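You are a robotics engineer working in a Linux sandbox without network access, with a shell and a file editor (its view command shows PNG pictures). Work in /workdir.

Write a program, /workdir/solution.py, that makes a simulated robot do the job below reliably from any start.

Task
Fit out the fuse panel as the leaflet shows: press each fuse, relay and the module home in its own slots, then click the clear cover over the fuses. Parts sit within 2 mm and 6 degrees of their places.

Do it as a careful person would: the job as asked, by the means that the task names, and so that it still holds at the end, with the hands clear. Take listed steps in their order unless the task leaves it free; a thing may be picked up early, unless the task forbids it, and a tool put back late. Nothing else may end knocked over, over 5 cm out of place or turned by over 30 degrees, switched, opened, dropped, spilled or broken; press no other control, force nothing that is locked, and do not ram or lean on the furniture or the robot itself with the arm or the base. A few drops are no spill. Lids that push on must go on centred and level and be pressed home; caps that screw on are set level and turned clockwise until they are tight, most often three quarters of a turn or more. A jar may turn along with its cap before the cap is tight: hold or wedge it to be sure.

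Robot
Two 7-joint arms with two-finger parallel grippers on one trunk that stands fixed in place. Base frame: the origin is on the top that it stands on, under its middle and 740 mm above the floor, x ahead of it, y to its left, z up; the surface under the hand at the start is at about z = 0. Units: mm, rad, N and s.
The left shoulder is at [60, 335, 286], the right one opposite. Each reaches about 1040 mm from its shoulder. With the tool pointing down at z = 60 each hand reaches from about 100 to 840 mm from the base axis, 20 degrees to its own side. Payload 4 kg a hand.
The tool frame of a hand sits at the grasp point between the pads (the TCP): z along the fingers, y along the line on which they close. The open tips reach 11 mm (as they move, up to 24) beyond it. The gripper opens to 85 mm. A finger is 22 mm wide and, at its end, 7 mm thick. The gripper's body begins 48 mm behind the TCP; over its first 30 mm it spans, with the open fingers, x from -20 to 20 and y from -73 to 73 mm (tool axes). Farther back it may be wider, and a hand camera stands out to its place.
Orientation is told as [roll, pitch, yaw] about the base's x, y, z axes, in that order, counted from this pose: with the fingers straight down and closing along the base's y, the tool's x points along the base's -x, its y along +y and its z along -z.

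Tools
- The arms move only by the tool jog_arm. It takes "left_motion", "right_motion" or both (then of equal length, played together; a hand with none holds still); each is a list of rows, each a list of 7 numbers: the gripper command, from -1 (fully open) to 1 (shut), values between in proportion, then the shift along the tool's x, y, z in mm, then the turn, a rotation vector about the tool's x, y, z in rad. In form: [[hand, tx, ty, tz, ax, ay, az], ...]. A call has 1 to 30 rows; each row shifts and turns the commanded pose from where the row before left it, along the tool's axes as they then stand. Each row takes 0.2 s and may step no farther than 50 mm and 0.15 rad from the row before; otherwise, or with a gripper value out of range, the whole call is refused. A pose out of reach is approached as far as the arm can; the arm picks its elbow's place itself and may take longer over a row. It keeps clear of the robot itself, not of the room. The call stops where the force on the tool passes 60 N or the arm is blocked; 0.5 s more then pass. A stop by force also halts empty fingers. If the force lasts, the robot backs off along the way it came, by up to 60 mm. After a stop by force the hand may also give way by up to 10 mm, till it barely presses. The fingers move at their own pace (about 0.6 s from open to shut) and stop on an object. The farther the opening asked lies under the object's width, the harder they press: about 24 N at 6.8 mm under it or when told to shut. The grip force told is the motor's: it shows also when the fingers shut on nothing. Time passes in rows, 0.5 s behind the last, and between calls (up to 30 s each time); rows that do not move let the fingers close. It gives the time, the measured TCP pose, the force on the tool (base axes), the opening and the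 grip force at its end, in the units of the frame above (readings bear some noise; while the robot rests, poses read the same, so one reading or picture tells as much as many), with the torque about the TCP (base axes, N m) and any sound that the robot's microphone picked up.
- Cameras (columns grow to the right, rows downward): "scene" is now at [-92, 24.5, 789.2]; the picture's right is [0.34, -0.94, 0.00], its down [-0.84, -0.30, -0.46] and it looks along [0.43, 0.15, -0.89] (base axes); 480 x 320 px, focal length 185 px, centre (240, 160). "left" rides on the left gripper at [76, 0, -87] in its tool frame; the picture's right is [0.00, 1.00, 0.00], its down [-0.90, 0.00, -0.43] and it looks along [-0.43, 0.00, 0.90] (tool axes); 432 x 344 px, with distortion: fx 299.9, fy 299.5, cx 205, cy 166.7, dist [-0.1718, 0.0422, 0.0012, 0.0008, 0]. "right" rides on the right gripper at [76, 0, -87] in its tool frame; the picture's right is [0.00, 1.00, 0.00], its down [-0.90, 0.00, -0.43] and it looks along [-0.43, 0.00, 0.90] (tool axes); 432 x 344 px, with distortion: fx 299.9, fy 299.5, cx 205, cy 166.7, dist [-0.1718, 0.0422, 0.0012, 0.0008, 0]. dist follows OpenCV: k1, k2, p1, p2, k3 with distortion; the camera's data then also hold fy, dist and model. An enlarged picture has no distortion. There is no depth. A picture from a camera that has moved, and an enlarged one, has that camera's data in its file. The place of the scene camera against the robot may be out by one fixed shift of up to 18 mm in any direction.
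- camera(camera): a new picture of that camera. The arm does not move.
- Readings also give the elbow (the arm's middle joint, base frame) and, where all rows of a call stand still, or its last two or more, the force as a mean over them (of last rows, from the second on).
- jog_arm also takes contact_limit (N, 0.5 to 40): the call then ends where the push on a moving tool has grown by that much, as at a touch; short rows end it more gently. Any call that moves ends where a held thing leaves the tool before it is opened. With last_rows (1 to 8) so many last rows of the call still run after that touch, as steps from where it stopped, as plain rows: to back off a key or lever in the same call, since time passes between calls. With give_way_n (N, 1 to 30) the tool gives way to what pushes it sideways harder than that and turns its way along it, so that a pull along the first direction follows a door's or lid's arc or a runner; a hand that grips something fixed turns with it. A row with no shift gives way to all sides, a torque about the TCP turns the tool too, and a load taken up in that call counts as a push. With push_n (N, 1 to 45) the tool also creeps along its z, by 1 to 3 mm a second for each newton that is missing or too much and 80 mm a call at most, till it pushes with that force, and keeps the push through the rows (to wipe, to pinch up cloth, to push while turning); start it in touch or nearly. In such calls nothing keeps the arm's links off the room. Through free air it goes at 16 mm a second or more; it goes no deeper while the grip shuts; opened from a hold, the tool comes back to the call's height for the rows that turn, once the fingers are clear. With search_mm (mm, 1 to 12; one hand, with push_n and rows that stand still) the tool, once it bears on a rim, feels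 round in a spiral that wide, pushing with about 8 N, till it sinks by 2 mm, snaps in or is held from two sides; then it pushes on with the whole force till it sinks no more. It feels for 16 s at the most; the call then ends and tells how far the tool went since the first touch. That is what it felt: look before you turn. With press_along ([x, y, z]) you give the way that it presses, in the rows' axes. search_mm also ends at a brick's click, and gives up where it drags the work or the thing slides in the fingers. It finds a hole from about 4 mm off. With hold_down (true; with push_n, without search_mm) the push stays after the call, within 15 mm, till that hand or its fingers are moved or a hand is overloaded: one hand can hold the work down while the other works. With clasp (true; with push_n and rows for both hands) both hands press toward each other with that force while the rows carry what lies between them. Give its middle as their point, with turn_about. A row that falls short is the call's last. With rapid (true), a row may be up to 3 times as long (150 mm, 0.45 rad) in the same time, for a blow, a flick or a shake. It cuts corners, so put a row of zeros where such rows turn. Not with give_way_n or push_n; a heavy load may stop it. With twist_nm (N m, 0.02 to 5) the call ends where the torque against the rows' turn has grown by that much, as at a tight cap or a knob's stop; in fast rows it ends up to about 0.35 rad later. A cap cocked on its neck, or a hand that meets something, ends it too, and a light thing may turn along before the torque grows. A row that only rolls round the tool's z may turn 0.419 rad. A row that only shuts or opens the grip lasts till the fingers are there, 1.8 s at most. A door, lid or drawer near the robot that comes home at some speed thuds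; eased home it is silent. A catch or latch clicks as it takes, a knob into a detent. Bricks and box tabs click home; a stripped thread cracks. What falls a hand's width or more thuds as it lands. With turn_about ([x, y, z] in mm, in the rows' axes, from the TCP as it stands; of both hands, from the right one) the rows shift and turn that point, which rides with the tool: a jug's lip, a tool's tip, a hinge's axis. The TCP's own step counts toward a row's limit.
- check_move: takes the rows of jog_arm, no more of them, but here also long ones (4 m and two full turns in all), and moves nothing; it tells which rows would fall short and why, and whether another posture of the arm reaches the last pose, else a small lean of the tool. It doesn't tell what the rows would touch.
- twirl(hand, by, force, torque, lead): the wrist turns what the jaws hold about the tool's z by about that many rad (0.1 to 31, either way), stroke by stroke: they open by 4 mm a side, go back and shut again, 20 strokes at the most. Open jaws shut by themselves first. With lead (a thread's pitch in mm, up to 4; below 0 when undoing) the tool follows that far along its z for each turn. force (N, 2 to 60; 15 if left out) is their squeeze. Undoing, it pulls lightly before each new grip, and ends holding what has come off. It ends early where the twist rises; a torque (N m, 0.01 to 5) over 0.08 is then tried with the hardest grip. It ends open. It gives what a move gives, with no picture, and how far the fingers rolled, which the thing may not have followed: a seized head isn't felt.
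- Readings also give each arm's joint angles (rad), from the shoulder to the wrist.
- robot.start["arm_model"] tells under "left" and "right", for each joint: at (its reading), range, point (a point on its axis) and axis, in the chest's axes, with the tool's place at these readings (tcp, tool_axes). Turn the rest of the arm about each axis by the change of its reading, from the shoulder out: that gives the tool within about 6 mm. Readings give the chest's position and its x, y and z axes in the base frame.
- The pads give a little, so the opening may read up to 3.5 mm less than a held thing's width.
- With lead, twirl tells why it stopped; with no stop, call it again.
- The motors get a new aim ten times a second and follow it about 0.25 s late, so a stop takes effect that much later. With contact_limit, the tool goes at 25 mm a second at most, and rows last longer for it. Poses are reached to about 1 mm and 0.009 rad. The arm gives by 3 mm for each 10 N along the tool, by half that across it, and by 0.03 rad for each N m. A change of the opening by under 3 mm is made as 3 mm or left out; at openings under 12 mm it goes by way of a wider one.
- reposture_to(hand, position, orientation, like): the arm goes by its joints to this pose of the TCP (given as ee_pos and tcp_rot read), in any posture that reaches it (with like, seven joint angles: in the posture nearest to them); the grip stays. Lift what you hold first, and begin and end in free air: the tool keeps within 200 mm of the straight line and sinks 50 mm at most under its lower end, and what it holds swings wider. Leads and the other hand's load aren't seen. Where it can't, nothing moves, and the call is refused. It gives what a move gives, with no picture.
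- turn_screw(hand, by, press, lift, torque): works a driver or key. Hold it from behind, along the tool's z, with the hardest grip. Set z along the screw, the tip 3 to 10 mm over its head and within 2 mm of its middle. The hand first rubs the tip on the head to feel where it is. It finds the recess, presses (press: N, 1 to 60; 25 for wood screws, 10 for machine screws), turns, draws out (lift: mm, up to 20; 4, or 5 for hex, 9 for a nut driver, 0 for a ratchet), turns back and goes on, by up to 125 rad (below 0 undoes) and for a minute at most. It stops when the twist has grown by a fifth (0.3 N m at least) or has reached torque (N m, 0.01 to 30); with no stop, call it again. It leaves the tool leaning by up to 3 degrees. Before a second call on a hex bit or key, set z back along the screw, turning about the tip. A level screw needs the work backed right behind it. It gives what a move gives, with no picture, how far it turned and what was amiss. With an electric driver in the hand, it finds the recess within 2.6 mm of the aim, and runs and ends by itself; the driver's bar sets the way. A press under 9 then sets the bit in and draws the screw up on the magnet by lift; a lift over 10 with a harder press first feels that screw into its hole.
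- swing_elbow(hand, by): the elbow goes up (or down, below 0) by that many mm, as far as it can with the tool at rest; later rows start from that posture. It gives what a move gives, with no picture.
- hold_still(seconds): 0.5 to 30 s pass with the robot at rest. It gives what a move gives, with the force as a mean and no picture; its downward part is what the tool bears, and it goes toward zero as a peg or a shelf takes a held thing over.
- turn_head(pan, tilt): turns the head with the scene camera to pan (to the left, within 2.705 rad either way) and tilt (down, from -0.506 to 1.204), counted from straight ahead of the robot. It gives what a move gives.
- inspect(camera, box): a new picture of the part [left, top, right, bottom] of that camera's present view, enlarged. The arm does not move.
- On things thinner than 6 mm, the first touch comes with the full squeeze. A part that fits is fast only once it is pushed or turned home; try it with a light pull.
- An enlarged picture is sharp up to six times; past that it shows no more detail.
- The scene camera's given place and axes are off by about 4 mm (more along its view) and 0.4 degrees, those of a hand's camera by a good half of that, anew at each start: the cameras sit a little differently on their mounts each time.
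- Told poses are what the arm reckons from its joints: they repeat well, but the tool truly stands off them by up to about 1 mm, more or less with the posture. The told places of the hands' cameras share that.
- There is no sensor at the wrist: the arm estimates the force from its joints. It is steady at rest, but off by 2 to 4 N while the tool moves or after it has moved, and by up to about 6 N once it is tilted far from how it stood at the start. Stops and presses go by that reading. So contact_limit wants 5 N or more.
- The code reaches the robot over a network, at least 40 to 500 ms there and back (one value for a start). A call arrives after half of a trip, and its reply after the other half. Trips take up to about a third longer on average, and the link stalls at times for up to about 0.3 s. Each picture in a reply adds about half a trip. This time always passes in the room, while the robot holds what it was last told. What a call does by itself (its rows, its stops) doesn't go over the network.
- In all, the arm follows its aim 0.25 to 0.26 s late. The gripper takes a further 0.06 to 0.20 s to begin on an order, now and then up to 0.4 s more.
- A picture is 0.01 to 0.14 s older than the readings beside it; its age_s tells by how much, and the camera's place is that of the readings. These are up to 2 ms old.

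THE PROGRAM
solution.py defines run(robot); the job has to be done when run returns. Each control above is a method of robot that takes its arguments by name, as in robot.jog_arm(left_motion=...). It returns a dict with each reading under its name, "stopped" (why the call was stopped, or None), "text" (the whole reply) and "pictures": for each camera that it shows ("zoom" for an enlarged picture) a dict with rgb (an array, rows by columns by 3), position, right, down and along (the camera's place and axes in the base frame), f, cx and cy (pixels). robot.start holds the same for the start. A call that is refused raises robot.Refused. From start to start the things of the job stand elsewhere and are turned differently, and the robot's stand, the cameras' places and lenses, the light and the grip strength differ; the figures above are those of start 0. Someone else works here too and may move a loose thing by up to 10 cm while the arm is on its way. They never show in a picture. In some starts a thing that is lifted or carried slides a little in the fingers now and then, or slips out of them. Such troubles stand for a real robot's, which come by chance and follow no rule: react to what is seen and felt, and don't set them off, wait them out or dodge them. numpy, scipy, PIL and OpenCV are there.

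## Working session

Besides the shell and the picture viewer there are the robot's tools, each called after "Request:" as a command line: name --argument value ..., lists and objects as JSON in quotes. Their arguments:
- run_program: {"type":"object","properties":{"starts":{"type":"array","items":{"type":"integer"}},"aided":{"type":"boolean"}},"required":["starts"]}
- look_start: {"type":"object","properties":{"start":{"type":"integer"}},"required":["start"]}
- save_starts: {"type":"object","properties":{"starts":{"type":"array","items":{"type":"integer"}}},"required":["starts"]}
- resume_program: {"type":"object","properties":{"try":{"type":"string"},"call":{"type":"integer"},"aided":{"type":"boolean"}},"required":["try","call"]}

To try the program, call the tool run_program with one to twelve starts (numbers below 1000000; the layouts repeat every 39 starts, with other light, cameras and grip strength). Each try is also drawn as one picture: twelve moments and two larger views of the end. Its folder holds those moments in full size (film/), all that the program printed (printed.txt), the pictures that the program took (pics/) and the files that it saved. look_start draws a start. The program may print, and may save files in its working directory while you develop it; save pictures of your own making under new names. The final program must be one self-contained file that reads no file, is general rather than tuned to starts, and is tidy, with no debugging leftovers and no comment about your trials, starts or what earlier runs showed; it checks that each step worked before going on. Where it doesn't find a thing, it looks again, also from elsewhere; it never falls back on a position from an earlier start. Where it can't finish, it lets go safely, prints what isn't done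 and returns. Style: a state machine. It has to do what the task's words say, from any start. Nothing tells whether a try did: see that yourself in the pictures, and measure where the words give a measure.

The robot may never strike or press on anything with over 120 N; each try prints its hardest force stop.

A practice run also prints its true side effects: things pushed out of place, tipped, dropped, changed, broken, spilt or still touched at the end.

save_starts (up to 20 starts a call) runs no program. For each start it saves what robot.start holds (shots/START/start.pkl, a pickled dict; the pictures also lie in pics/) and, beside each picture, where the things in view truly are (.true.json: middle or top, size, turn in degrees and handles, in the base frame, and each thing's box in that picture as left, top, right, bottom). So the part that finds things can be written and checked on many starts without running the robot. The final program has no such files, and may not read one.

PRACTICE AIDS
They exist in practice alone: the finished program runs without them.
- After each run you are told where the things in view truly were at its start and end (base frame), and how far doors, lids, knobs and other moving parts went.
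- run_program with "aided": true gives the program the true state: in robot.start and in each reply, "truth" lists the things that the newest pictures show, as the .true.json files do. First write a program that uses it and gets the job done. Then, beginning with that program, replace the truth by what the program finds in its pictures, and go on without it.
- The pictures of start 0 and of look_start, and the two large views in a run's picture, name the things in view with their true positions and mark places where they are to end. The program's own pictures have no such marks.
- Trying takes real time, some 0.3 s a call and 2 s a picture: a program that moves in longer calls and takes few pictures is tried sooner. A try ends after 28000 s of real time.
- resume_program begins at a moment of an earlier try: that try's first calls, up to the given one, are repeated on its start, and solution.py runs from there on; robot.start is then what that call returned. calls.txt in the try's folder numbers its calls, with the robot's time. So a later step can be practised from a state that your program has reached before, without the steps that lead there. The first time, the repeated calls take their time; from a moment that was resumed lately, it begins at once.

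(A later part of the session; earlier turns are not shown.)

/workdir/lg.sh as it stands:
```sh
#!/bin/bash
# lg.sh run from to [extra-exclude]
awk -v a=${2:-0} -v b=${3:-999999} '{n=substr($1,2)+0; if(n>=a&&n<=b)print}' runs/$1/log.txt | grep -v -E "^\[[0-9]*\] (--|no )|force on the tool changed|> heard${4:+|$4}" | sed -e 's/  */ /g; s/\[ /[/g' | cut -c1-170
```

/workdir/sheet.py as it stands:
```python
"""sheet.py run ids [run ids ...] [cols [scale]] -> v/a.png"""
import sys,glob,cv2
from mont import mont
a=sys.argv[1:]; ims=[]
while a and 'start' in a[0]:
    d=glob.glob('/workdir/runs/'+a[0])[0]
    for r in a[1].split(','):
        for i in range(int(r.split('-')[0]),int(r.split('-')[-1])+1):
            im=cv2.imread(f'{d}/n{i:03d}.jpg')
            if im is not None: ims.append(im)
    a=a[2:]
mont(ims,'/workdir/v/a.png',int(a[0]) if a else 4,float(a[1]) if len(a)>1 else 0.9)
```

```bash
cd /workdir && cat src/80_job.py
```

```text
# ------------------------------------------------------------------------------------------------ the state machine

MOST_ROUNDS, MOST_VAIN_SEARCHES = 24, 2
HIGH = 320
QUICK, THOROUGH, LENIENT = range(3)
TILES = sorted(itertools.product((-185, 0, 175), (-300, -100, 100, 300)), key=lambda tile: abs(tile[1] - 40))
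OUTER_TILES = list(itertools.product((100, -130), (-500, 520)))


class Job:
    """Each state is a method that returns the next state. A state that finds its step gone wrong raises Setback."""

    def __init__(self, robot):
        self.robot, self.readings = robot, dict(robot.start)
        self.left, self.right = self.hands = [Hand(robot, self.readings, name) for name in ("left", "right")]
        self.bench = Bench()
        self.rounds, self.vain_searches = collections.Counter(), collections.Counter()
        self.setbacks_in_a_row = 0
        self.failed_grasps, self.poor_views, self.false_finds = [], [], []
        self.step = self.thing = self.grasp = self.last_seen = None
        self.holder = self.held = self.own_fit = None
        self.plug_tries = 0

    def run(self):
        state = self.prepare
        while state:
            log("--", state.__name__)
            try:
                state = state()
            except (Setback, self.robot.Refused) as setback:
                print(f"{self.step.name if self.step else 'setting up'}: {setback}")
                log("SETBACK", self.step and self.step.name, state.__name__, setback)
                self.setbacks_in_a_row += 1
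                state = self.recover if self.setbacks_in_a_row < 8 else self.finish

    @property
    def kind(self):
        return self.step.kind

    @property
    def seat(self):
        return self.bench.seat(self.step)

    def other(self, hand):
        return self.right if hand is self.left else self.left

    # ------------------------------------------------------------------------------------------------ getting about

    def way(self, hand, goal, *onward):
        """A clear route to a goal, if the arm can go it and on through the further poses."""
        bench, shape = self.bench, whole_hand_shape(round(hand.asked_opening, -1))
        laden = hand is self.holder and hand.is_holding

        def room(tool):
            return clearance(shape, tool, bench.tall_obstacles)

        def passes_over(tool):
            low = bench.low_obstacles(tool[:3, 3]) + [(BENCH_TOP, shift(z=20))]
            return min(clearance(shape, tool, low), clearance(self.kind.shape, tool @ self.held, low)) > 14

        if all(hand.spans(tool) for tool in (goal, *onward)):
            needed = min(20, room(hand.pose), room(goal)) - 2
            for height in (75, 95, 115) * laden + (145, 215) * (bench.sheet is not None) + (HIGH,):
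                route = hand.route(goal, height)
                tools = subdivided(route[:-1], 30)
                if all(room(tool) > needed and (height > 120 or passes_over(tool)) for tool in tools):
                    if hand.reaches([*route, *onward]):
                        return route
                    log("unreached", height, vec(goal))
        return None

    def send(self, hand, goal):
        route = self.way(hand, goal)
        if not route:
            self.park(hand)
            route = self.way(hand, goal)
        if not route:
            raise Setback(f"the {hand.name} hand has no way to where it is needed")
        hand.travel(route)

    def park(self, hand):
        if not hand.is_at(hand.rest):
            hand.travel(self.way(hand, hand.rest) or hand.route(hand.rest, HIGH))
            hand.untwist()

    def look_over(self, place, radius, turned=0.0):
        """Takes the handiest hand above a place and looks at it; None if no hand gets there."""
        options, obstacles = [], self.bench.tall_obstacles
        ground = place + rectangle(140, 140, 3)
        for hand, standoff, roll in itertools.product(self.hands, (50, -10, 120), np.arange(-3, 5) * PI / 4):
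            heading = heading_of(place - hand.shoulder) + roll
            tool = pointing_down(place + standoff * toward(heading) + 200 * Z, heading)
            hidden = FEET.hides(ground, apply(tool, hand.mount[:3, 3])).sum()
            cost = (0.3 * abs(roll - turned) + 0.02 * abs(standoff - 50) + 0.5 * hidden
                    + apart(hand.pose, tool)[0] / 400)
            if hand.spans(tool, 10):
                options.append((cost, hand, tool))
        for _, hand, tool in sorted(options, key=lambda option: option[0]):
            if clearance(whole_hand_shape(85), tool, obstacles) > 25:
                self.park(self.other(hand))
                hand.asked_opening = 85
                route = self.way(hand, tool)
                if route:
                    hand.travel(route)
                    return hand, hand.look(place, radius, obstacles)
        return None, None

    # ------------------------------------------------------------------------------------------------------ finding

    def prepare(self):
        for hand in self.hands:
            for heading in (0, 1.2, -1.2):
                hand.travel(hand.route(hand.rest @ turn(Z, heading), HIGH))
                if hand.calibrate():
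                    break
            else:
                raise Setback(f"the {hand.name} camera does not make out its fingers")
            self.park(hand)
            log(hand.name, vec(inverse(CAMERA_MOUNT) @ hand.mount))
        return self.find_panel

    def scene_view(self, place=None, radius=None):
        picture = self.robot.camera(camera="scene")["pictures"]["scene"]
        view = View(picture, told_camera(picture))
        if place is not None:
            picture = enlarged(self.robot, "scene", view.project(place), radius / view.pixel_size(place))
        return View(picture, told_camera(picture))

    def find_panel(self):
        """Finds the panel and its leaflet with the head's camera, and measures the panel with a hand's."""
        bench, spread = self.bench, (30, 30, 3, 0.005, 0.005, 0.1)
        for pan in (None, 0.0, 0.6, -0.6):
            if pan is not None:
                self.robot.turn_head(pan=pan, tilt=1.1)
            for place in panel_places(self.scene_view())[:3]:
                view = self.scene_view(place, 170)
                panel = search(PANEL, [view], [pose(place) @ turn(Z, angle) for angle in (0, 0.1, -0.1)], 45, spread)[0]
                note("scene panel", panel, view, PANEL)
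                if panel.score < 0.35:
                    continue
                view = self.scene_view(apply(panel.pose, (340, 0, 130)), 380)
                guesses = [panel.pose @ shift(245, y) @ turn(Z, angle)
                           for y in (-90, 0, 90) for angle in (0, 0.1, -0.1)]
                sheet = search(SHEET, [view], guesses, 70, spread)[0]
                note("sheet", sheet, view, SHEET)
                bench.panel, bench.sheet = panel.pose, sheet.pose
                _, view = self.look_over(panel.pose[:3, 3] * (1, 1, 0), 135)
                guess = pose(panel.pose[:3, 3] * (1, 1, 0)) @ turn(Z, heading_of(panel.pose[:3, 0]))
                close = search(PANEL, [view] if view else [], [guess], 30, (20, 20, 1, 0.003, 0.003, 0.05))[0]
                note("panel", close, view, PANEL)
                if close.score > 0.5 and sheet.score > 0.35:
                    bench.panel, bench.sheet = close.pose, pose((close.pose - panel.pose)[:3, 3]) @ sheet.pose
                    return self.survey
                for hand in self.hands:
                    self.park(hand)
                bench.panel = bench.sheet = None
        raise Setback("the panel and its leaflet are not to be seen")

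    def missing(self, kind):
        """The colours of the parts of a kind that are still to be found."""
        wanted = collections.Counter(step.colour for step in LEAFLET if step.kind is kind)
        return wanted - collections.Counter(thing.colour for thing in self.bench.things if thing.kind is kind)

    def sweep(self, tile, care=QUICK, turned=0.0):
        """Looks over one tile of the bench and adds the parts that it shows to the known ones: those that are missing,
        and any bigger one that has come to lie next to the present step's part."""
        bench, thorough = self.bench, care > QUICK
        hand, view = self.look_over(tile, 150, turned)
        if not hand:
            return
        share, sides = 0.4 if thorough else 1, 6 if care == LENIENT else 2
        sightings = [(spots(view, tile, 140, size, share * contrast, sides), size, kinds)
                     for size, contrast, kinds in SPOT_SIZES]
        for places, size, kinds in [(red_patches(view, tile, 140, share * 0.16), 60, (MODULE,)), *sightings]:
            looks = 0
            for place in places:
                colour = colour_at(view, place + CELLS * size / 3)
                next_to = self.last_seen is not None and length((place - self.last_seen)[:2]) < 70
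                likely = [kind for kind in kinds if next_to and kind is not FUSE or colour in self.missing(kind)
                          or self.missing(kind) and (thorough or kind in (FUSE, MODULE))]
                outside = SURROUNDINGS.clearance(apply(inverse(bench.panel), [place]))[0] < -2
                if likely and looks < 12 and not outside and not bench.explains(place, colour, view.eye, thorough):
                    looks += 1
                    self.identify(hand, place, likely, care)

    def identify(self, hand, place, kinds, care):
        """Takes a close look at a spot, and notes the part that it turns out to be."""
        bench = self.bench
        doubted = [thing for thing in bench.loose if thing.covers(place, apply(hand.pose, hand.mount[:3, 3]))]
        view = hand.look(place, max(kind.radius for kind in kinds) * 1.3 + 8, bench.obstacles(place, *doubted))
        best = None
        for odd in (False, True)[:1 + (care > QUICK or FUSE in kinds)]:
            for kind in kinds:
                for footing in bench.footings(kind, view, place):
                    fit = recognise(kind, view, footing, odd)
                    if not best or fit.merit > best[1].merit + 0.05 * odd:
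                        best = kind, fit
            if best[1].score > 0.72:
                break
        kind, fit = best
        thing = Thing(kind, colour_of(view, kind, fit.pose), bench.settled(kind, fit.pose, view.eye))
        if self.believes(thing, fit, view, care):
            bench.loose = [known for known in bench.loose
                           if known.kind is not kind or length(known.place - thing.place) > kind.radius / 2] + [thing]

    def believes(self, thing, fit, view, care):
        """Whether a fit shows a part that is new. Its contacts, or its contrast to all round it, make that sure;
        the shaded walls of the holders' pockets and of the panel's sockets look much like fuses."""
        bench, kind = self.bench, thing.kind
        plain = standing_out(view, kind, fit.pose)
        vividness = np.percentile(colours_at(view, apply(fit.pose, kind.centre + CELLS * kind.size))[1], 90)
        if kind is FUSE:
            keyed = fit.score > 0.66 and fit.key_score > 0.75 or bench.in_socket(thing) and vividness > 0.17
        else:
            keyed = fit.key_score > 0.5 and (plain > 0.02 or kind is not COVER)
        sure = keyed or fit.merit + min(plain, 0.5) > 1.25
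        like_fixture = kind is FUSE and (thing.colour in ("red", "orange") or bench.in_socket(thing))
        likely = plain > 0.1 and (not like_fixture or care == LENIENT and vividness > 0.28)
        known = bench.explains(thing.place, thing.colour, view.eye, sure)
        in_glare = thing.colour == "white" or thing.colour not in colours_of(kind) and fit.score > 0.75
        if in_glare and care > QUICK and kind is self.kind and fit.key_score > 0.5:
            thing.colour, likely = self.step.colour, True
        misses = sum(false.kind is kind and length(false.place - thing.place) < 6 for false in self.false_finds)
        in_fixture = kind is COVER and clearance(kind.shape, thing.pose, [(FIXTURE, bench.panel)]) < -5
        least = 0.55 if kind is FUSE or thing.colour in self.missing(kind) else 0.7 if keyed else 0.8
        good = (fit.score > least and (sure and (misses < 2 or care == LENIENT) or likely and not misses)
                and thing.colour in colours_of(kind) and not known and not in_fixture)
        note(f"{'FOUND' if good else 'no'} {NAMES[kind]} {thing.colour} {np.round(LAST, 2)} p={plain:.2f} {thing.place.round()}", fit, view, kind.shape)
        return good

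    def survey(self):
        for tile in TILES:
            if any(self.missing(step.kind) for step in LEAFLET):
                self.sweep(apply(self.bench.panel, (*tile, 0)))
        return self.choose

    def look_round(self):
        self.sweep(self.last_seen * (1, 1, 0))
        return self.choose

    def wanted(self):
        """The known loose parts that suit the present step."""
        return [thing for thing in self.bench.loose if (thing.kind, thing.colour) == (self.kind, self.step.colour)]

    def seek(self):
        """Looks for the present step's part, from where it was last seen outward, and then more closely."""
        tiles = [apply(self.bench.panel, (*tile, 0)) for tile in TILES + OUTER_TILES]
        if self.last_seen is not None:
            tiles = sorted([self.last_seen * (1, 1, 0), *tiles], key=lambda tile: length(tile - self.last_seen))
        near = [(tile, care, 0) for care in (QUICK, THOROUGH) for tile in tiles[:2] if self.last_seen is not None]
        passes = ((QUICK, 0), (THOROUGH, PI / 2), (LENIENT, -PI / 2))
        for tile, care, turned in near + [(tile, care, turned) for care, turned in passes for tile in tiles]:
            self.sweep(tile, care, turned + self.vain_searches[self.step] * PI / 4)
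            if self.wanted():
                return self.approach
        self.vain_searches[self.step] += 1
        raise Setback("the part is nowhere to be seen")

    def choose(self):
        """Takes up the first open step of the leaflet; the cover goes on only over a full set of fuses."""
        open_steps = [step for step in LEAFLET if step not in self.bench.fitted]
        fuses_in = all(step.kind is not FUSE for step in open_steps)
        steps = [step for step in open_steps if (fuses_in or step.kind is not COVER)
                 and self.rounds[step] < MOST_ROUNDS and self.vain_searches[step] < MOST_VAIN_SEARCHES]
        if not steps:
            return self.finish
        if steps[0] is not self.step:
            self.step, self.last_seen, self.failed_grasps, self.poor_views = steps[0], None, [], []
        log("=====", self.step.name)
        self.rounds[self.step] += 1
        self.thing = self.holder = None
        self.plug_tries = self.setbacks_in_a_row = 0
        return self.approach if self.wanted() else self.seek
```

```bash
cd /workdir && cat src/85_pick.py
```

```text
    # ------------------------------------------------------------------------------------------------------ picking

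    def seatings(self, hand, held):
        """The part's poses in its seat that the hand reaches while holding it so, the handiest first."""
        seats = [self.seat @ flip for flip in self.kind.flips]
        seats = [seat for seat in seats
                 if all(hand.spans(shift(z=height) @ seat @ inverse(held), 4) for height in (0, self.kind.reach + 45))]
        return sorted(seats, key=lambda seat: abs(hand.bearings(seat @ inverse(held))[3]))

    def can_plug(self, hand):
        grips = [plug_grip(self.kind, np.eye(4), self.kind.plug_cover, X, lean) for lean in PLUG_LEANS]
        return any(self.seatings(hand, inverse(grip)) for grip in grips)

    def plug_lean(self, taker, held):
        """The least lean of the taker's grip with which it reaches the seat, for a part that the giver holds so."""
        for lean in PLUG_LEANS:
            grip = plug_grip(self.kind, held, self.kind.plug_cover, -taker.side * Z, lean)
            seats = self.seatings(taker, inverse(grip) @ held)
            if seats and (not lean or abs(taker.bearings(seats[0] @ inverse(held) @ grip)[3]) < 2.4):
                return lean
        return None

    def effort(self, hand, grasp, thing):
        """What it takes a hand to carry a grasp through to its purpose; None if it can't."""
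        held = inverse(grasp.tool) @ thing.pose
        if not hand.spans(grasp.tool) or grasp.purpose == PLUG and not self.seatings(hand, held):
            return None
        lean = self.plug_lean(self.other(hand), held) if grasp.purpose == OFFER else 0
        poor_views = sum(np.dot(apart(grasp.tool, tool), (1, 40)) < 50 for tool in self.poor_views)
        return None if lean is None else grasp.cost + hand.strain(grasp.tool) ** 2 + 4 * abs(lean) + 3 * poor_views

    def approach(self):
        """Chooses a grasp and goes to just above it."""
        options = [(self.effort(hand, grasp, thing), hand, grasp, thing) for thing in self.wanted()
                   for grasp in self.bench.grasps(thing) for hand in self.hands]
        options = [option for option in options if option[0] is not None]
        for _, hand, grasp, thing in sorted(options, key=lambda option: option[0]):
            if not grasp.fit_in(thing, self.bench.obstacles(thing.place, thing)):
                continue
            if any(np.dot(apart(grasp.tool, tool), (1, 20)) < 5 for tool in self.failed_grasps):
                continue
            self.park(self.other(hand))
            hand.asked_opening = min(85, max(grasp.opening + 14, 40))
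            route = self.way(hand, grasp.tool @ shift(z=-70), grasp.tool)
            if route:
                self.thing, self.grasp, self.holder, self.last_seen = thing, grasp, hand, thing.place
                log("grasp", hand.name, grasp.purpose, grasp.cost, grasp.width, grasp.opening, grasp.share)
                hand.travel(route)
                return self.pick
        self.thing = self.wanted()[0]
        self.last_seen, self.failed_grasps = self.thing.place, []
        raise Setback("there is no way to take the part")

    def look_closely(self, hand, thing):
        """Measures a loose part anew; tells whether it lies about as it was thought to."""
        kind, before = thing.kind, thing.pose
        view = hand.look(apply(before, kind.shape.middle), kind.radius + 10, self.bench.obstacles(thing.place, thing))
        tilt = 0.04 if np.abs(before[2, :3]).max() > 0.99 else 0.2
        fit = search(kind.shape, [view], rolled(kind, before), 7, (3, 3, 2, tilt, tilt, 0.1))[0]
        if fit.score < 0.7:
            fit = max([fit] + [recognise(kind, view, footing, odd) for odd in (False, True)
                               for footing in self.bench.footings(kind, view, thing.place)], key=lambda fit: fit.merit)
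        note("above", fit, view, kind.shape, before)
        self.poor_views += [self.grasp.tool] * bool(fit.score < 0.6)
        if fit.score < 0.45:
            self.false_finds.append(thing)
            raise Setback("the part is no longer there")
        thing.pose = self.bench.settled(kind, fit.pose, view.eye)
        return apart(thing.pose, before, kind.centre)[0] < 9 and thing.pose[:3, 2] @ before[:3, 2] > 0.95

    def pick(self):
        thing, hand, planned = self.thing, self.holder, self.grasp
        if hand.move(planned.tool @ shift(z=-28 - thing.kind.radius / 3), pace=5, contact_limit=8):
            self.failed_grasps.append(planned.tool)
            raise Setback("the hand met something")
        as_thought = self.look_closely(hand, thing)
        alike = [grasp for grasp in self.bench.grasps(thing)
                 if (grasp.purpose, grasp.width) == (planned.purpose, planned.width)]
        grasp = min(alike, key=lambda grasp: np.dot(apart(grasp.tool, planned.tool), (1, 40)), default=None)
        if not as_thought or not grasp or not grasp.fit_in(thing, self.bench.obstacles(thing.place, thing)):
            hand.move(hand.pose @ shift(z=-30))
            return self.choose if as_thought else self.look_round
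        earlier, self.failed_grasps = self.failed_grasps, self.failed_grasps + [planned.tool, grasp.tool]
        hand.grip(grasp.opening)
        hand.move(grasp.tool @ shift(z=-28))
        hand.move(grasp.tool @ shift(z=-6), pace=4, contact_limit=8)
        if grasp.purpose == DRAG:
            self.grasp = grasp
            return self.drag
        if apart(hand.pose, grasp.tool)[0] < 8:
            hand.move(grasp.tool, pace=2, contact_limit=8)
        if apart(hand.pose, grasp.tool)[0] > (6.5 if earlier else 2.5):
            raise Setback("the fingers met something")
        hand.grip(0)
        log("width", hand.opening, hand.force, self.readings[hand.name + "_finger_force"], vec(inverse(grasp.tool) @ hand.pose)[:3], hand.joints)
        if not max(grasp.width - 3.5, 2.5) < hand.opening < grasp.width + 2:
            self.false_finds += [thing] * (hand.opening < 2.5)
            hand.grip(grasp.opening)
            raise Setback("the fingers did not shut on the part")
        self.held = pinched(thing.kind, inverse(hand.pose) @ thing.pose)
        self.bench.loose.remove(thing)
        self.thing, self.failed_grasps = None, earlier
        if hand.move(shift(z=15) @ hand.pose, shift(z=15) @ hand.pose @ shift(z=-35), pace=10) or not hand.is_holding:
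            raise Setback("the part did not come up with the hand")
        return {PLUG: self.show, OFFER: self.hand_over, FETCH: self.put_down}[grasp.purpose]

    def drag(self):
        """Presses lightly on the part with the fingertips and draws it into the open."""
        thing, hand, tool = self.thing, self.holder, self.grasp.tool
        obstacles = self.bench.tall_obstacles + self.bench.low_obstacles(thing.place, thing, within=300)
        for way in self.bench.ways_out(thing, self.grasp.off_centre):
            tools = subdivided([tool, pose(way) @ tool], 5)
            if hand.spans(tools[-1]) and all(clearance(whole_hand_shape(0), on, obstacles) > 0.8 for on in tools):
                log("drag", way)
                hand.move(shift(z=-4) @ tool, pace=2, contact_limit=5)
                hand.jog([np.zeros(6)] * 3 + rows_through(subdivided([tool, tools[-1]], 3)), push_n=8,
                         press_along=[float(value) for value in -tool[2, :3]])
                hand.move(shift(z=45) @ hand.pose, pace=10)
                self.bench.loose.remove(thing)
                self.bench.tight_places.append(thing.place)
                self.last_seen = thing.place + way
                return self.choose
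        raise Setback("there is no room to drag the part")

    def put_down(self):
        """Lays the held part on a free piece of bench, where it can be taken in a better way."""
        hand, kind = self.holder, self.kind
        self.park(self.other(hand))
        fit = self.fit_in_hand([self.own_view()], self.held)
        self.held = fit.pose if fit.score > 0.5 else self.held
        lean, _ = laying_down(kind, self.held)
        outline = np.vstack([apply(self.held, kind.shape.corners), hand.shape.corners])
        keeps_on = self.rounds[self.step] < 3 and self.can_plug(hand if kind is COVER else self.other(hand))
        places = self.bench.free_places([hand] if keeps_on else self.hands)
        for share, place, roll in itertools.product((1, 0.6, 0), places[:40:4], (0, 1, -1, 2, -2, 3)):
            tool = pointing_down((0, 0, 0), heading_of(place - hand.shoulder) + roll) @ turn(lean, share)
            middle = apply(tool @ self.held, kind.centre)
            tool = pose(place - (*middle[:2], apply(tool, outline)[:, 2].min())) @ tool
            room = clearance(whole_hand_shape(round(hand.opening + 10)), shift(z=8) @ tool, self.bench.obstacles(place))
            route = room > 3 and self.way(hand, shift(z=40) @ tool, tool)
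            if route:
                hand.travel(route)
                if hand.move(shift(z=8) @ tool, pace=5, contact_limit=8):
                    hand.move(shift(z=45) @ tool, pace=10)
                    self.bench.taken_places.append(place)
                    return self.put_down
                hand.move(shift(z=-1) @ tool, pace=2, contact_limit=5)
                hand.grip(min(85, hand.opening + 12))
                hand.move(hand.pose @ shift(z=-45), pace=10)
                self.last_seen = place
                return self.choose
        raise Setback("there is no free place for the part")

    # ------------------------------------------------------------------------------------------------- handing over

    def own_view(self):
        return self.holder.look_in_hand(apply(self.held, self.kind.shape.middle), self.kind.radius + 8)

    def fit_in_hand(self, views, guess):
        """The held part's pose in the tool's frame, also where it has slid or turned between the fingers."""
        kind, spread = self.kind, (3, 0.1, 3, 0.003, 0.2, 0.003)
        guess = pinched(kind, guess)
        fit = refine(kind.shape, views, guess, spread, 1.5)
        if fit.score < 0.7:
            middle = apply(guess, kind.shape.middle)
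            sight = unit(middle - views[0].eye)
            guesses = [pinched(kind, pose(middle + sight * depth) @ turn(Y, angle) @ pose(-middle) @ guess)
                       for angle in np.arange(-4, 5) * 0.13 for depth in (-4, 0, 4)]
            fits = search(kind.shape, views, guesses, 10, (3, 0.5, 3, 0.003, 0.2, 0.003), sight, keep=4)
            fit = max(fit, refine(kind.shape, views, pinched(kind, fits[0].pose), spread, 1.0),
                      key=lambda fit: fit.merit)
        return fit

    def measure_held(self, views):
        """Takes the held part's pose, and the turn that its contacts show, from views in the holder's frame."""
        kind, fit = self.kind, self.fit_in_hand(views, self.held)
        if len(kind.rolls) > 1:
            fits = [refine(kind.shape, views, guess, (1, 0.1, 1, 0.003, 0.03, 0.003), 1.5)
                    for guess in rolled(kind, fit.pose)]
            log("rolls", np.array([f.key_score for f in fits]))
            fit = max(fits, key=lambda fit: fit.merit)
        colours = {colour_of(view, kind, fit.pose) for view in views[::-1]}
        note(f"held {self.holder.name} {'/'.join(map(str, colours))} {np.round(LAST, 2)}", fit, views[0], kind.shape, self.held)
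        if fit.score < 0.4:
            raise Setback("the part can't be made out in the fingers")
        self.held = fit.pose
        if fit.score > 0.6 and colours & colours_of(kind) & HUES.keys() and self.step.colour not in colours:
            raise Setback("the part in the fingers has another colour")

    def watch_held(self, giver, taker):
        """Measures the held part with both cameras, once each has seen where the other hand's pads really are.
        Returns the taker's pose in the giver's frame."""
        kind, lens = self.kind, inverse(giver.mount)
        middle = apply(self.holder.pose @ self.held, kind.shape.middle)
        tips = apply(taker.pose, Z * (tip_depth(taker.opening) - 8))
        from_giver = giver.look_in_hand(apply(inverse(giver.pose), (middle + tips) / 2),
                                        kind.radius + 8 + length(middle - tips) / 3)
        from_taker = taker.look_in_hand(apply(inverse(taker.pose), middle), kind.radius + 10)
        between = inverse(giver.pose) @ taker.pose
        part = [(kind.shape, lens @ (between if self.holder is taker else np.eye(4)) @ self.held)]
        view = from_giver.moved(lens, part)
        guesses = [shift(x, y) @ lens @ between for x in (-2.2, 0, 2.2) for y in np.arange(-5, 6) * 0.8]
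        fit = max((refine(taker.looks, [view], guess, (1.5, 1.5, 0.02, 0.001, 0.001, 0.002), 2.0, lens @ between)
                   for guess in guesses), key=lambda fit: fit.score)
        note("taker pads", fit, view, pad_shape(taker.opening), lens @ between)
        between = giver.mount @ fit.pose if fit.score > 0.55 else between
        if self.holder is giver:
            view = from_taker.moved(lens @ between, part)
            fit = refine(giver.looks, [view], lens, (0.2, 0.2, 1.5, 0.001, 0.001, 0.002), 2.0)
            note("giver pads", fit, view, pad_shape(giver.opening), lens)
            between = inverse(fit.pose) @ lens @ between if fit.score > 0.35 else between
        into = np.eye(4) if self.holder is giver else inverse(between)
        self.measure_held([from_giver.moved(into, [(taker.looks, into @ between)]),
                           from_taker.moved(into @ between, [(giver.looks, into)])])
        if self.holder is taker:
            self.own_fit = refine(kind.shape, [from_taker], self.held, (1, 0.1, 1, 0.003, 0.02, 0.003), 1.5)
            note(f"own ref c={self.own_fit.cross_score:.2f}", self.own_fit, from_taker, kind.shape, self.held)
        return between

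    def offering_pose(self, giver):
        """The hands meet at a right angle, both leaning back a little, which keeps their wrists well bent."""
        place = apply(self.bench.panel, MEETING_PLACE + 14 * giver.side * Y)
        return pose(place) @ turn(Y, 0.4) @ frame((0, 0, 0), (0, giver.side, -1), (0, -giver.side, -1))

    def hand_over(self):
        giver, kind = self.holder, self.kind
        taker = self.other(giver)
        closing, lean = giver.side * Z, self.plug_lean(taker, self.held) or 0
        askew = heading_of(plug_grip(kind, self.held, kind.plug_cover, closing, lean)[:3, 2])
        self.send(giver, self.offering_pose(giver) @ turn(Z, -askew))
        self.measure_held([self.own_view()])
        if abs(self.held[2, 2]) > 0.5:
            raise Setback("the part has turned in the fingers")
        most_cover = kind.plug_cover + 4 * abs(lean)
        grip = giver.pose @ plug_grip(kind, self.held, most_cover, closing, lean)
        taker.asked_opening = kind.size[0] + 20
        self.send(taker, grip @ shift(z=-90))
        taker.move(grip @ shift(z=-most_cover - 7), pace=20)
        log("meet", lean, giver.joints, taker.joints)
        between = self.watch_held(giver, taker)
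        for cover in np.arange(most_cover, 0.75 * most_cover, -0.2):
            grip = plug_grip(kind, self.held, cover, closing, lean)
            if clearance(hand_shape(round(kind.size[0])), grip, [(giver.shape, np.eye(4))]) > 1.2:
                break
        else:
            raise Setback("too little of the part stands out of the fingers")
        taker.asked_opening = kind.size[0] + 12
        taker.move(taker.pose @ inverse(between) @ grip, pace=4, contact_limit=8)
        taker.grip(0)
        log("taken", cover, taker.opening, taker.force, giver.force)
        if not taker.is_holding or not kind.size[0] - 3.5 < taker.opening < kind.size[0] + 2.5:
            raise Setback("the other hand did not shut on the part")
        giver.grip(giver.opening + 14)
        self.holder, self.held = taker, inverse(grip) @ self.held
        giver.asked_opening = min(85, giver.asked_opening + 20)
        giver.move(giver.pose @ shift(z=-32), pace=12)
        return self.measure

    def show(self):
        """Brings a part that is held by its top before the other hand's camera."""
        hand, kind = self.holder, self.kind
        watcher = self.other(hand)
        post = self.offering_pose(watcher)
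        tips = post @ frame((kind.plug_cover - kind.height - 5, 0, 20), watcher.side * Y, X)
        self.send(hand, tips @ shift(z=-tip_depth(hand.opening)))
        watcher.asked_opening = 85
        self.send(watcher, post @ shift(z=-90))
        watcher.move(post @ shift(z=-25 - kind.size[0] / 2), pace=20)
        return self.measure

    def measure(self):
        watcher = self.other(self.holder)
        if not self.holder.is_holding:
            raise Setback("the part has left the fingers")
        self.watch_held(watcher, self.holder)
        watcher.move(watcher.pose @ shift(z=-60))
        self.park(watcher)
        return self.plug
```

```bash
cd /workdir && cat src/90_plug.py src/70_grasp.py
```

```text
    # ----------------------------------------------------------------------------------------------------- plugging

    def refit_panel(self, hand):
        """Measures the panel with the plugging hand's camera. Where few slots show, fitted parts serve as marks."""
        bench, shape, marks = self.bench, panel_shape(), {FUSE: FUSE, COVER: RELAY}.get(self.kind)
        standing = [(thing.kind.shape, thing.pose) for thing in bench.loose]
        for step in bench.fitted:
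            if step.kind is marks:
                shape.include(marks.shape, step.seat)
            else:
                standing.append((step.kind.shape, bench.seat(step)))
        view = hand.look(self.seat[:3, 3], 75 if self.kind in (MODULE, COVER) else 45,
                         [*standing, (self.kind.shape, hand.pose @ self.held)])
        level = pose(bench.panel[:3, 3] * (1, 1, 0)) @ turn(Z, heading_of(bench.panel[:3, 0]))
        fit = max((refine(shape, [view], shift(x, y) @ bench.panel, (2, 2, 0.3, 0.002, 0.002, 0.005), 2.0, level)
                   for x, y in itertools.product((0, -2, 2), repeat=2)), key=lambda fit: fit.merit)
        note("panel", fit, view, PANEL, bench.panel)
        if fit.score < 0.45:
            raise Setback("the panel is not where it was")
        bench.panel = fit.pose

    def has_slid(self):
        """Whether the part's edges have left the places where they were when it was measured."""
        view = self.own_view()
        fit = Fit(self.kind.shape, [view], self.own_fit.pose)
        note(f"own c={fit.cross_score:.2f}/{self.own_fit.cross_score:.2f}", fit, view, self.kind.shape, self.own_fit.pose)
        return fit.cross_score < 0.55 * self.own_fit.cross_score

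    def plug(self):
        """Lines the part up over its seat and pushes it in."""
        hand, kind = self.holder, self.kind
        clear = kind.reach or BLOCK_TOP - PANEL_TOP + FUSE.height
        seats = self.seatings(hand, self.held)
        if not seats:
            raise Setback("the hand does not reach the seat with the part held so")
        flip = inverse(self.seat) @ seats[0]

        def tool_at(height):
            return self.seat @ shift(z=height) @ flip @ inverse(self.held)

        self.plug_tries += 1
        self.send(hand, tool_at(clear + 25))
        for gap in (9, 2.5):
            if self.plug_tries < 3 and self.has_slid():
                hand.move(tool_at(clear + 25))
                return self.show
            self.refit_panel(hand)
            if hand.move(tool_at(clear + gap), pace=5, contact_limit=8):
                raise Setback("something is in the way over the seat")
        grip_depth = apply(inverse(self.held), hand.shape.corners)[:, 2].min()
        if grip_depth > kind.height - 2.5 or self.held[2, 2] > -0.8 or clearance(
                hand.shape, tool_at(1), self.bench.low_obstacles(self.seat[:3, 3])) < 0:
            raise Setback("the part sits badly in the fingers")
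        hand.locate()
        log("off", vec(inverse(flip) @ inverse(self.seat) @ hand.pose @ self.held), kind.height - grip_depth, hand.joints)
        hand.heard = []
        hand.press(tool_at(0), kind.stall, (17, 21, 25))
        if not hand.snapped and not self.stands_in_seat():
            hand.move(shift(z=clear + 10) @ hand.pose, pace=5)
            if self.plug_tries > 3 or not hand.is_holding:
                raise Setback("the part does not go into its slots")
            return self.show
        hand.grip(max(13, hand.opening + 5))
        hand.move(hand.pose @ shift(z=-kind.height - 6), pace=8)
        return self.press_home

    def stands_in_seat(self):
        """Whether the held part has gone so far into its slots that it will stay there by itself."""
        hand, kind = self.holder, self.kind
        view = self.own_view().moved(inverse(self.seat) @ hand.pose, [(PANEL, pose(-np.array(self.step.seat)))])
        now = inverse(self.seat) @ hand.pose @ self.held
        heading = turn(Z, round(heading_of(now[:3, 0]) / PI) * PI)
        fits = [refine(kind.shape, [view], shift(z=height) @ heading, (0.3, 0.3, 2, 0.02, 0.02, 0.01), 1.5)
                for height in np.arange(0, 13, 2.0)]
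        fit = max(fits, key=lambda fit: fit.score)
        note("stands", fit, view, kind.shape)
        cocked = kind is COVER and fit.pose[2, 2] < np.cos(0.045)
        return fit.score > 0.5 and fit.pose[2, 3] < (1.5 if kind is FUSE else kind.stall + 2) and not cocked

    def press_home(self):
        """Presses on the part's top with shut fingers and feels whether it is all the way down. Till then it counts
        as loose, so that it is taken out and plugged in anew after a setback."""
        hand, kind = self.holder, self.kind
        self.last_seen = self.seat[:3, 3]
        self.bench.loose.append(Thing(kind, self.step.colour, self.seat))
        top = pointing_down(apply(self.seat, Z * (kind.height - 0.8)), heading_of(hand.pose[:3, 0]))
        top = top @ fingertip(0, np.arcsin(hand.pose[2, 0]), 50)
        hand.move(shift(z=kind.stall + 6) @ top)
        hand.grip(0)
        hand.move(shift(z=-4) @ top, pace=2, contact_limit=5)
        height = hand.pose[2, 3] - top[2, 3]
        log("touch", height, hand.heard)
        if -2.5 < height < kind.stall + 4:
            hand.press(top, max(height, 0), (25, 32, 40))
            height = hand.pose[2, 3] - top[2, 3]
        hand.move(shift(z=30) @ top)
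        log("pressed", height, hand.heard)
        if abs(height) > (2.5 if hand.snapped else 1.0):
            raise Setback("the part is not home")
        self.bench.loose.pop()
        self.bench.fitted.append(self.step)
        return self.choose

    # ------------------------------------------------------------------------------------------- when things go wrong

    def recover(self):
        """Frees the hands; lays a held part down, and has a part that was lost or missed looked for anew."""
        if self.bench.panel is None or self.step is None:
            return self.survey if self.bench.panel is not None else self.prepare
        keeper = self.holder if self.holder and self.thing is None and self.holder.is_holding else None
        if self.holder and not keeper and self.thing is None and self.holder.asked_opening == 0:
            self.last_seen = self.holder.pose[:3, 3]
        for hand in self.hands:
            if hand is not keeper and not hand.is_at(hand.rest):
                hand.grip(max(hand.asked_opening, hand.opening + 6))
                hand.move(hand.pose @ shift(z=-45), pace=10)
        if self.thing in self.bench.loose:
            self.bench.loose.remove(self.thing)
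        self.thing, self.holder = None, keeper
        if keeper and self.setbacks_in_a_row < 5:
            keeper.move(shift(z=25) @ keeper.pose, pace=10)
            return self.put_down
        if keeper:
            keeper.set_down()
            self.last_seen = keeper.pose[:3, 3]
        return self.choose

    def finish(self):
        """Lets go, takes the hands away and tells what is left undone."""
        for hand in self.hands:
            try:
                if hand.is_holding:
                    hand.set_down()
                self.park(hand)
            except (Setback, self.robot.Refused) as setback:
                print(f"the {hand.name} hand could not be parked: {setback}")
        undone = [step.name for step in LEAFLET if step not in self.bench.fitted]
        print("Not done: " + ", ".join(undone) if undone else "The fuse panel is fitted out.")
        log("END", undone, self.readings["time_s"], [(t["name"], t["centre"][2]) for t in self.robot.truth.values() if "cover" in t["name"]])


def run(robot):
    Job(robot).run()


NAMES = {FUSE: "fuse", RELAY: "relay", FLASHER: "flasher", MODULE: "module", COVER: "cover"}


# -------------------------------------------------------------------------------------------------- choosing a grasp

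PLUG, OFFER, FETCH, DRAG = "plug", "offer", "fetch", "drag"
TIP_TRIM, LEAST_CLEARANCE = 2.0, 1.2
MOST_LEAN = 0.85
PLUG_LEANS = (0, 0.25, -0.25, 0.4, -0.4)


class Grasp:
    """A way to take a part: to plug it in as it is held, to offer it to the other hand, or only to fetch it."""

    def __init__(self, purpose, tool, width, handle, back, cost):
        self.purpose, self.tool, self.width, self.cost = purpose, tool, width, cost
        self.handle, self.back, self.opening = handle, back, 0.0
        self.off_centre = np.zeros(3)

    @property
    def share(self):
        """How much of the piece that is gripped lies between the pads."""
        inside = apply(inverse(self.tool), self.handle)
        return ((np.abs(inside[:, 0]) < PAD_HALF - 0.3) & (inside[:, 2] < tip_depth(self.width) - 1)).mean()

    def fit_in(self, thing, obstacles):
        """Draws the hand back and narrows it till it touches nothing else; tells whether a hold is left."""
        if self.purpose == DRAG:
            return clearance(whole_hand_shape(0), self.tool, obstacles) >= LEAST_CLEARANCE
        while self.share >= 0.22:
            room = clearance(whole_hand_shape(round(self.width), TIP_TRIM), self.tool, obstacles)
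            for play in (12, 7, 4.5) if room >= LEAST_CLEARANCE else ():
                room = clearance(whole_hand_shape(round(self.width + play), TIP_TRIM), self.tool,
                                 obstacles + [(thing.kind.shape, thing.pose)])
                if room >= LEAST_CLEARANCE:
                    self.opening = self.width + play
                    return True
            self.tool = pose(self.back * np.clip(LEAST_CLEARANCE + 0.05 - room, 0.3, 2)) @ self.tool
        return False


def grasps_of(thing):
    """All the ways to take a part, whatever stands round it."""
    kind, where = thing.kind, thing.pose
    upright = where[2, 2] > 0.8
    if kind is FLASHER and abs(where[2, 2]) < 0.7:
        where = where @ turn(Z, heading_of(where[2, :2]))
    size = RIB_SIZE if kind is COVER and upright else kind.size
    centre = Z * (kind.height - size[2] / 2)
    axes, found = where[:3, :3].T, []
    for closing, facing in itertools.product(range(3), (1, -1)):
        down = max({0, 1, 2} - {closing}, key=lambda index: abs(axes[index, 2]))
        side = 3 - closing - down
        contacts = kind.reach * (closing == 2)
        width = size[closing] + contacts
        if abs(axes[closing, 2]) > 0.5 or width > 70:
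            continue
        square = frame(apply(where, centre - Z * contacts / 2), facing * axes[side],
                       -np.sign(axes[down, 2]) * axes[down])
        depth, handle = min(size[down] / 2 + 1.5, 9), apply(where, centre + CELLS * size)
        if kind is FLASHER and side == 2:
            handle = apply(square, CELLS * (kind.height, kind.size[0], 4) + 2.5 * Z)
        leans = (0, 0.3, -0.3, 0.6, -0.55, 0.8, 1.1) + (-0.75,) * (kind is COVER)
        ways = [(FETCH, along * size[side], depth, lean, 5 + 2 * abs(along) + 6 * (contacts > 0) + width / 50)
                for along in ((0, 0.5, -0.5, 0.9, -0.9) if kind is FUSE else (0, 0.3, -0.3)) for lean in leans]
        any_side = kind in (RELAY, FLASHER)
        if upright and (closing == 0 or any_side):
            ways += [(PLUG, 0, kind.plug_cover - size[2] / 2 + 3 * abs(lean), lean, 0) for lean in PLUG_LEANS]
        if side == 2 and facing == -1 and kind is not COVER and (closing == 1 or any_side):
            along = kind.height / 2 - kind.pick_cover + PAD_HALF
            ways += [(OFFER, along, depth, lean, 1) for lean in ((0,) if kind is FUSE else (0, 0.2, -0.2))]
        for purpose, along, depth, lean, cost in ways:
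            tool = square @ shift(along, 0, depth) @ fingertip(width, lean)
            if tool[2, 2] < (-0.4 if purpose == FETCH else -0.7):
                awry = laying_down(kind, inverse(tool) @ where)[1] if purpose == FETCH else 0
                cost += 3 * abs(lean) + 2 * (lean < -0.5 or lean > 0.7) + 5 * awry
                if kind is COVER and not upright or kind is MODULE and purpose == PLUG:
                    handle = apply(square @ shift(along), CELLS * (30, width, size[down]))
                    cost += 8 * awry
                found.append(Grasp(purpose, tool, width, handle, -square[:3, 2], cost))
    return found


def socket_grasps(panel):
    """The ways to take a fuse by its ends with the fingertips on the panel, however it leans in the socket."""
    mouth, width = panel @ pose(WIDE_SOCKET), FUSE.size[1]
    handle = apply(mouth, 3 * (CELLS + Z))
    return [Grasp(FETCH, mouth @ frame(-0.7 * Z, side, -Z) @ shift(along) @ fingertip(width, 0), width, handle, Z, cost)
            for side in (X, -X) for along, cost in ((0, -3), (6, -2), (-6, -2))]


def drags_of(thing):
    """The ways to set the shut fingertips on a part, to drag it out of a tight place."""
    body = apply(thing.pose, thing.kind.centre + CELLS * thing.kind.size / 0.9)
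    found = []
    for heading, lean, along in itertools.product(np.arange(12) * PI / 6, (0, 0.3, 0.6, 0.85, 1.1, -0.5), (0, 1, -1)):
        place = thing.place + along * (3.5 if lean else 9) * toward(heading)
        place[2] = body[length(body[:, :2] - place[:2]) < (6 if lean else 11), 2].max(initial=thing.place[2])
        tool = pointing_down(place, heading) @ fingertip(0, lean, 50)
        found.append(Grasp(DRAG, tool, 0, body, Z, 9 + abs(lean) + 3 * (lean > 0.7) + abs(along)))
        found[-1].off_centre = (place - thing.place) * bool(lean)
    return found


def laying_down(kind, held):
    """The turn of the tool, from pointing down, that brings a held part nearest to its usual resting pose, and the
    angle that is still missing then. The tool can't lean as far toward its camera as away from it, and leans farther
    when it holds the cover high up: a cover that lay on its back then ends upright or at least on end."""
    ups = [Z] if kind is COVER else [X, -X] + [Y, -Y] * (kind is RELAY)
    if kind is FLASHER:
        ups = [side * unit((held[2, :3] + 1e-3 * held[0, :3]) * (1, 1, 0)) for side in (1, -1)]
    most = MOST_LEAN + 0.5 * (kind is COVER and held[2, 2] > 0 and apply(held, kind.centre)[2] > 25)
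    options = []
    for side in ups:
        up = held[:3, :3] @ side
        angle, axis = np.arccos(np.clip(-up[2], -1, 1)), unit(np.cross(up, -Z) + 1e-6 * Y)
        lean = min(angle, most + 0.3 * min(axis[1], 0))
        options.append((axis * lean, angle - lean))
    return min(options, key=lambda option: option[1] + 0.1 * length(option[0]))


def pinched(kind, held):
    """The nearest pose in which a part sits square and centred between the pads."""
    across = held[1, :3]
    square = np.where(np.abs(across) == np.abs(across).max(), across, 0)
    if kind is FLASHER and not square[2]:
        square = across * (1, 1, 0)
    middle = apply(held, kind.shape.middle)
    return pose(middle * (1, 0, 1)) @ turn(np.cross(held[:3, :3] @ unit(square), Y), 1) @ pose(-middle) @ held


def plug_grip(kind, part, cover, closing, lean):
    """The tool's pose with the fingers over the top `cover` mm of a part, closing as near along `closing` as the
    part's sides allow."""
    sides = {RELAY: (X, Y, -X, -Y), FLASHER: (closing @ part[:3, :3] * (1, 1, 0),)}.get(kind, (X, -X))
    side = max((part[:3, :3] @ unit(side) for side in sides), key=lambda side: side @ closing)
    square = frame(apply(part, Z * (kind.height - cover)), np.cross(side, -part[:3, 2]), -part[:3, 2])
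    return square @ fingertip(kind.size[0], lean)
```

```bash
cd /workdir && cat src/60_bench.py && ./lg.sh 048_start157 420 450 | cut -c1-150 | head -60
```

```text
# -------------------------------------------------------------------------------------------------------- the bench

MEETING_PLACE = np.array([130.0, 0.0, 95.0])


class Thing:
    """A part as it was last seen."""

    def __init__(self, kind, colour, where):
        self.kind, self.colour, self.pose = kind, colour, where

    @property
    def place(self):
        return apply(self.pose, self.kind.centre)

    def covers(self, place, eye):
        """Whether a place that is seen from the eye may be a spot on this part."""
        back = inverse(self.pose)
        return self.kind.shape.hides(apply(back, [place + 5 * unit(place - eye)]), apply(back, eye), 2)[0]


class Bench:
    """Where everything is known to be."""

    def __init__(self):
        self.panel = self.sheet = None
        self.loose, self.fitted, self.taken_places, self.tight_places = [], [], [], []

    def seat(self, step):
        return self.panel @ pose(step.seat)

    @property
    def things(self):
        return self.loose + [Thing(step.kind, step.colour, self.seat(step)) for step in self.fitted]

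    @property
    def furniture(self):
        found = [(FEET, np.eye(4)), (SURROUNDINGS, self.panel), (SHEET, self.sheet)]
        return [(shape, where) for shape, where in found if where is not None]

    @property
    def tall_obstacles(self):
        return [(BENCH_TOP, np.eye(4))] + self.furniture

    def low_obstacles(self, place, *without, within=130):
        return [(FIXTURE, self.panel)] + [(thing.kind.shape, thing.pose) for thing in self.things
                                          if thing not in without and length(thing.place[:2] - place[:2]) < within]

    def obstacles(self, place, *without):
        return self.tall_obstacles + self.low_obstacles(place, *without)

    def explains(self, place, colour, eye, doubting):
        """Whether a spot belongs to a known part. In doubt, a loose one counts only if its colour is the same."""
        return any(thing.covers(place, eye) and not (doubting and thing in self.loose and thing.colour != colour)
                   for thing in self.things)

    def in_socket(self, thing):
        """Whether a part is a fuse that has got into the module's wider socket."""
        return thing.kind is FUSE and np.abs(thing.place - apply(self.panel, WIDE_SOCKET)).max() < 9

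    def grasps(self, thing):
        found = grasps_of(thing) + (socket_grasps(self.panel) if self.in_socket(thing) else [])
        return found if thing.kind is COVER else found + drags_of(thing)

    def floor(self, kind, points, without=None):
        """The height of the highest surface that could bear a kind of part under each point, give or take a few mm."""
        supports = [(FIXTURE, self.panel)] + [(thing.kind.shape, thing.pose) for thing in self.things
                                              if thing.kind.radius > kind.radius and thing.kind is not without]
        heights, sky = np.zeros(len(points)), 200
        for shape, where in supports:
            enter, leave = shape.crossings(apply(inverse(where), points * (1, 1, 0) + sky * Z), -where[2:3, :3])
            tops = np.where(enter < leave, sky - enter, 0)
            tops[points[:, 2:] < tops - np.clip(0.3 * tops, 3, 7)] = 0
            heights = np.maximum(heights, tops.max(1))
        return heights

    def footings(self, kind, view, place):
        """The likely points of support of a part that the view shows at a place; it may be seen through the cover."""
        rise, levels = kind.size[0] / 2, np.arange(60.0, -1, -1)
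        feet = np.array([view.on_level(view.project(place), level + rise) for level in levels]) - rise * Z
        return feet[list({np.argmax(self.floor(kind, feet, without) >= levels - 0.5) for without in (None, COVER)})]

    def settled(self, kind, where, eye):
        """A fitted pose slid along the line of sight till it rests on what lies under it. An upright part is left
        as it is, since its contacts may reach into a hole."""
        if kind.reach and where[2, 2] > 0.75:
            return where
        corners = apply(where, kind.shape.corners)
        gap = (corners[:, 2] - self.floor(kind, corners)).min()
        sight = apply(where, kind.centre) - eye
        return pose(-sight * gap / sight[2]) @ where if abs(gap) < 4 + length(sight) / 100 else where

    def free_places(self, hands):
        """Places on the bare bench that the hands reach well, the roomiest first."""
        places = apply(self.panel, list(itertools.product(range(-150, 190, 20), range(-340, 341, 20), [8.0])))
        room = np.full(len(places), 55.0)
        for shape, where in self.furniture + [(FIXTURE, self.panel)] + [
                (thing.kind.shape, thing.pose) for thing in self.loose]:
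            room = np.minimum(room, shape.clearance(apply(inverse(where), places)))
        for place in self.taken_places:
            room = np.minimum(room, length(places - place) - 50)
        stretch = np.max([np.abs(length(places[:, :2] - hand.shoulder[:2]) - 470) for hand in hands], 0)
        merits = (room - 0.03 * length(places - apply(self.panel, MEETING_PLACE)) - np.maximum(stretch - 170, 0)
                  - np.maximum(130 - FEET.clearance(places), 0))
        return places[np.argsort(-merits)] * (1, 1, 0)

    def ways_out(self, thing, off_centre):
        """The level shifts by which a part can be dragged without running into anything, the roomiest end first;
        places that have proved too tight come later. A part that is pressed off its centre tips over when it is drawn
        to that side."""
        shape, low = thing.kind.shape, self.low_obstacles(thing.place, thing, within=260)
        outline = apply(thing.pose, np.vstack([shape.corners, shape.samples[::5, :3]])) + 1.5 * Z
        ring = np.array([(thing.kind.radius + gap) * toward(angle) for gap in (0, 8, 16, 24)
                         for angle in np.arange(12) * PI / 6])
        tall, found = self.furniture, []

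        def room(points, obstacles):
            return np.min([other.clearance(apply(inverse(where), points)) for other, where in obstacles], 0)

        for heading in np.arange(16) * PI / 8:
            for distance in [*range(5, 80, 5), *range(80, 161, 10)]:
                way = distance * toward(heading)
                if room(outline + way, low + tall).min() < min(0, room(outline, low + tall).min()) - 0.3:
                    break
                end = (thing.place + way)[None]
                around = end * (1, 1, 0) + ring + (self.floor(thing.kind, end)[0] + 2) * Z
                crowding = (room(around, low + tall) < 0).mean()
                cost = 100 * crowding - 0.3 * min(room(end, tall)[0], 100) + 0.05 * distance
                cost += 15 * sum(length(end[0] - place) < 15 for place in self.tight_places)
                found.append((cost + 25 * max(off_centre @ toward(heading), 0), way))
        return [way for _, way in sorted(found, key=lambda entry: entry[0]) if length(way) > 14]
[423] > stopped in row 15 (right hand): the held thing left the tool; the commanded pose is now the measured one
[423] SETBACK yellow fuse (FAN 20) plug the right hand did not get where it was sent (stopped in row 15 (right hand): the held thing left the tool; th
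[425] ===== yellow fuse (FAN 20)
[429] FOUND fuse yellow [50.91 0.77 128. ] p=0.64 [337. 304. 3.] #94 s=0.88 k=0.97 [337.4 310.11 3.57 67.98 65.45 -71.5 ]
[430] SETBACK yellow fuse (FAN 20) approach there is no way to take the part
[432] ===== yellow fuse (FAN 20)
[438] FOUND fuse yellow [48.89 0.86 157. ] p=0.45 [337. 304. 3.] #96 s=0.83 k=0.86 [336.66 310.26 1.95 67.76 66.83 -71.81]
[440] SETBACK yellow fuse (FAN 20) approach there is no way to take the part
[442] ===== yellow fuse (FAN 20)
[446] FOUND fuse yellow [49.13 0.85 163. ] p=0.43 [337. 304. 3.] #99 s=0.85 k=0.86 [336.95 310.2 2.54 67.95 67.04 -71.77]
[448] SETBACK yellow fuse (FAN 20) approach there is no way to take the part
[450] ===== yellow fuse (FAN 20)
```

```bash
cd /workdir && python sheet.py 048_start157 93,94,95,96 2 1.0; ls runs/048_start157 | head -20; cat dev_resume.py; cat dev_main.py; cat fake.py
```

```text
calls.txt
film
film.png
log.txt
n000.jpg
n001.jpg
n002.jpg
n003.jpg
n004.jpg
n005.jpg
n006.jpg
n007.jpg
n008.jpg
n009.jpg
n010.jpg
n011.jpg
n012.jpg
n013.jpg
n014.jpg
n015.jpg
import sys,os,pickle; sys.path.insert(0,'/workdir')
import core,devlog
SHOT,DONE,UPTO=118,[0,1,2,3],5
def run(robot):
    st=dict(pickle.load(open(f'/workdir/shots/{SHOT}/start.pkl','rb'))); first=dict(st)
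    w=devlog.Wrap(robot); w.start=st
    j=core.Job(w); j.readings.update({k:v for k,v in robot.start.items() if k!='pictures'})
    j.bench.fitted=[core.LEAFLET[i] for i in DONE]
    for s in core.LEAFLET[UPTO:]: j.rounds[s]=99
    j.run()
import sys,os; sys.path.insert(0,'/workdir')
import core,devlog
def run(robot): core.run(devlog.Wrap(robot))
import pickle,core,numpy as np
from core import *
from vis import vec
core.log=lambda *a:None; core.note=lambda *a:None; core.vec=vec
class Fake:
    class Refused(Exception): pass
    def __init__(s,n=2): s.start=pickle.load(open(f'/workdir/shots/{n}/start.pkl','rb'))
    def check_move(s,**k): return {'text':''}
def job(px,py,n=2):
    j=Job(Fake(n)); j.bench.panel=shift(px,py); j.bench.sheet=shift(px+236,py)
    for h in j.hands: h.sighted=h.rest; j.readings[h.name+'_joint angles']=[0]*7
    return j
```

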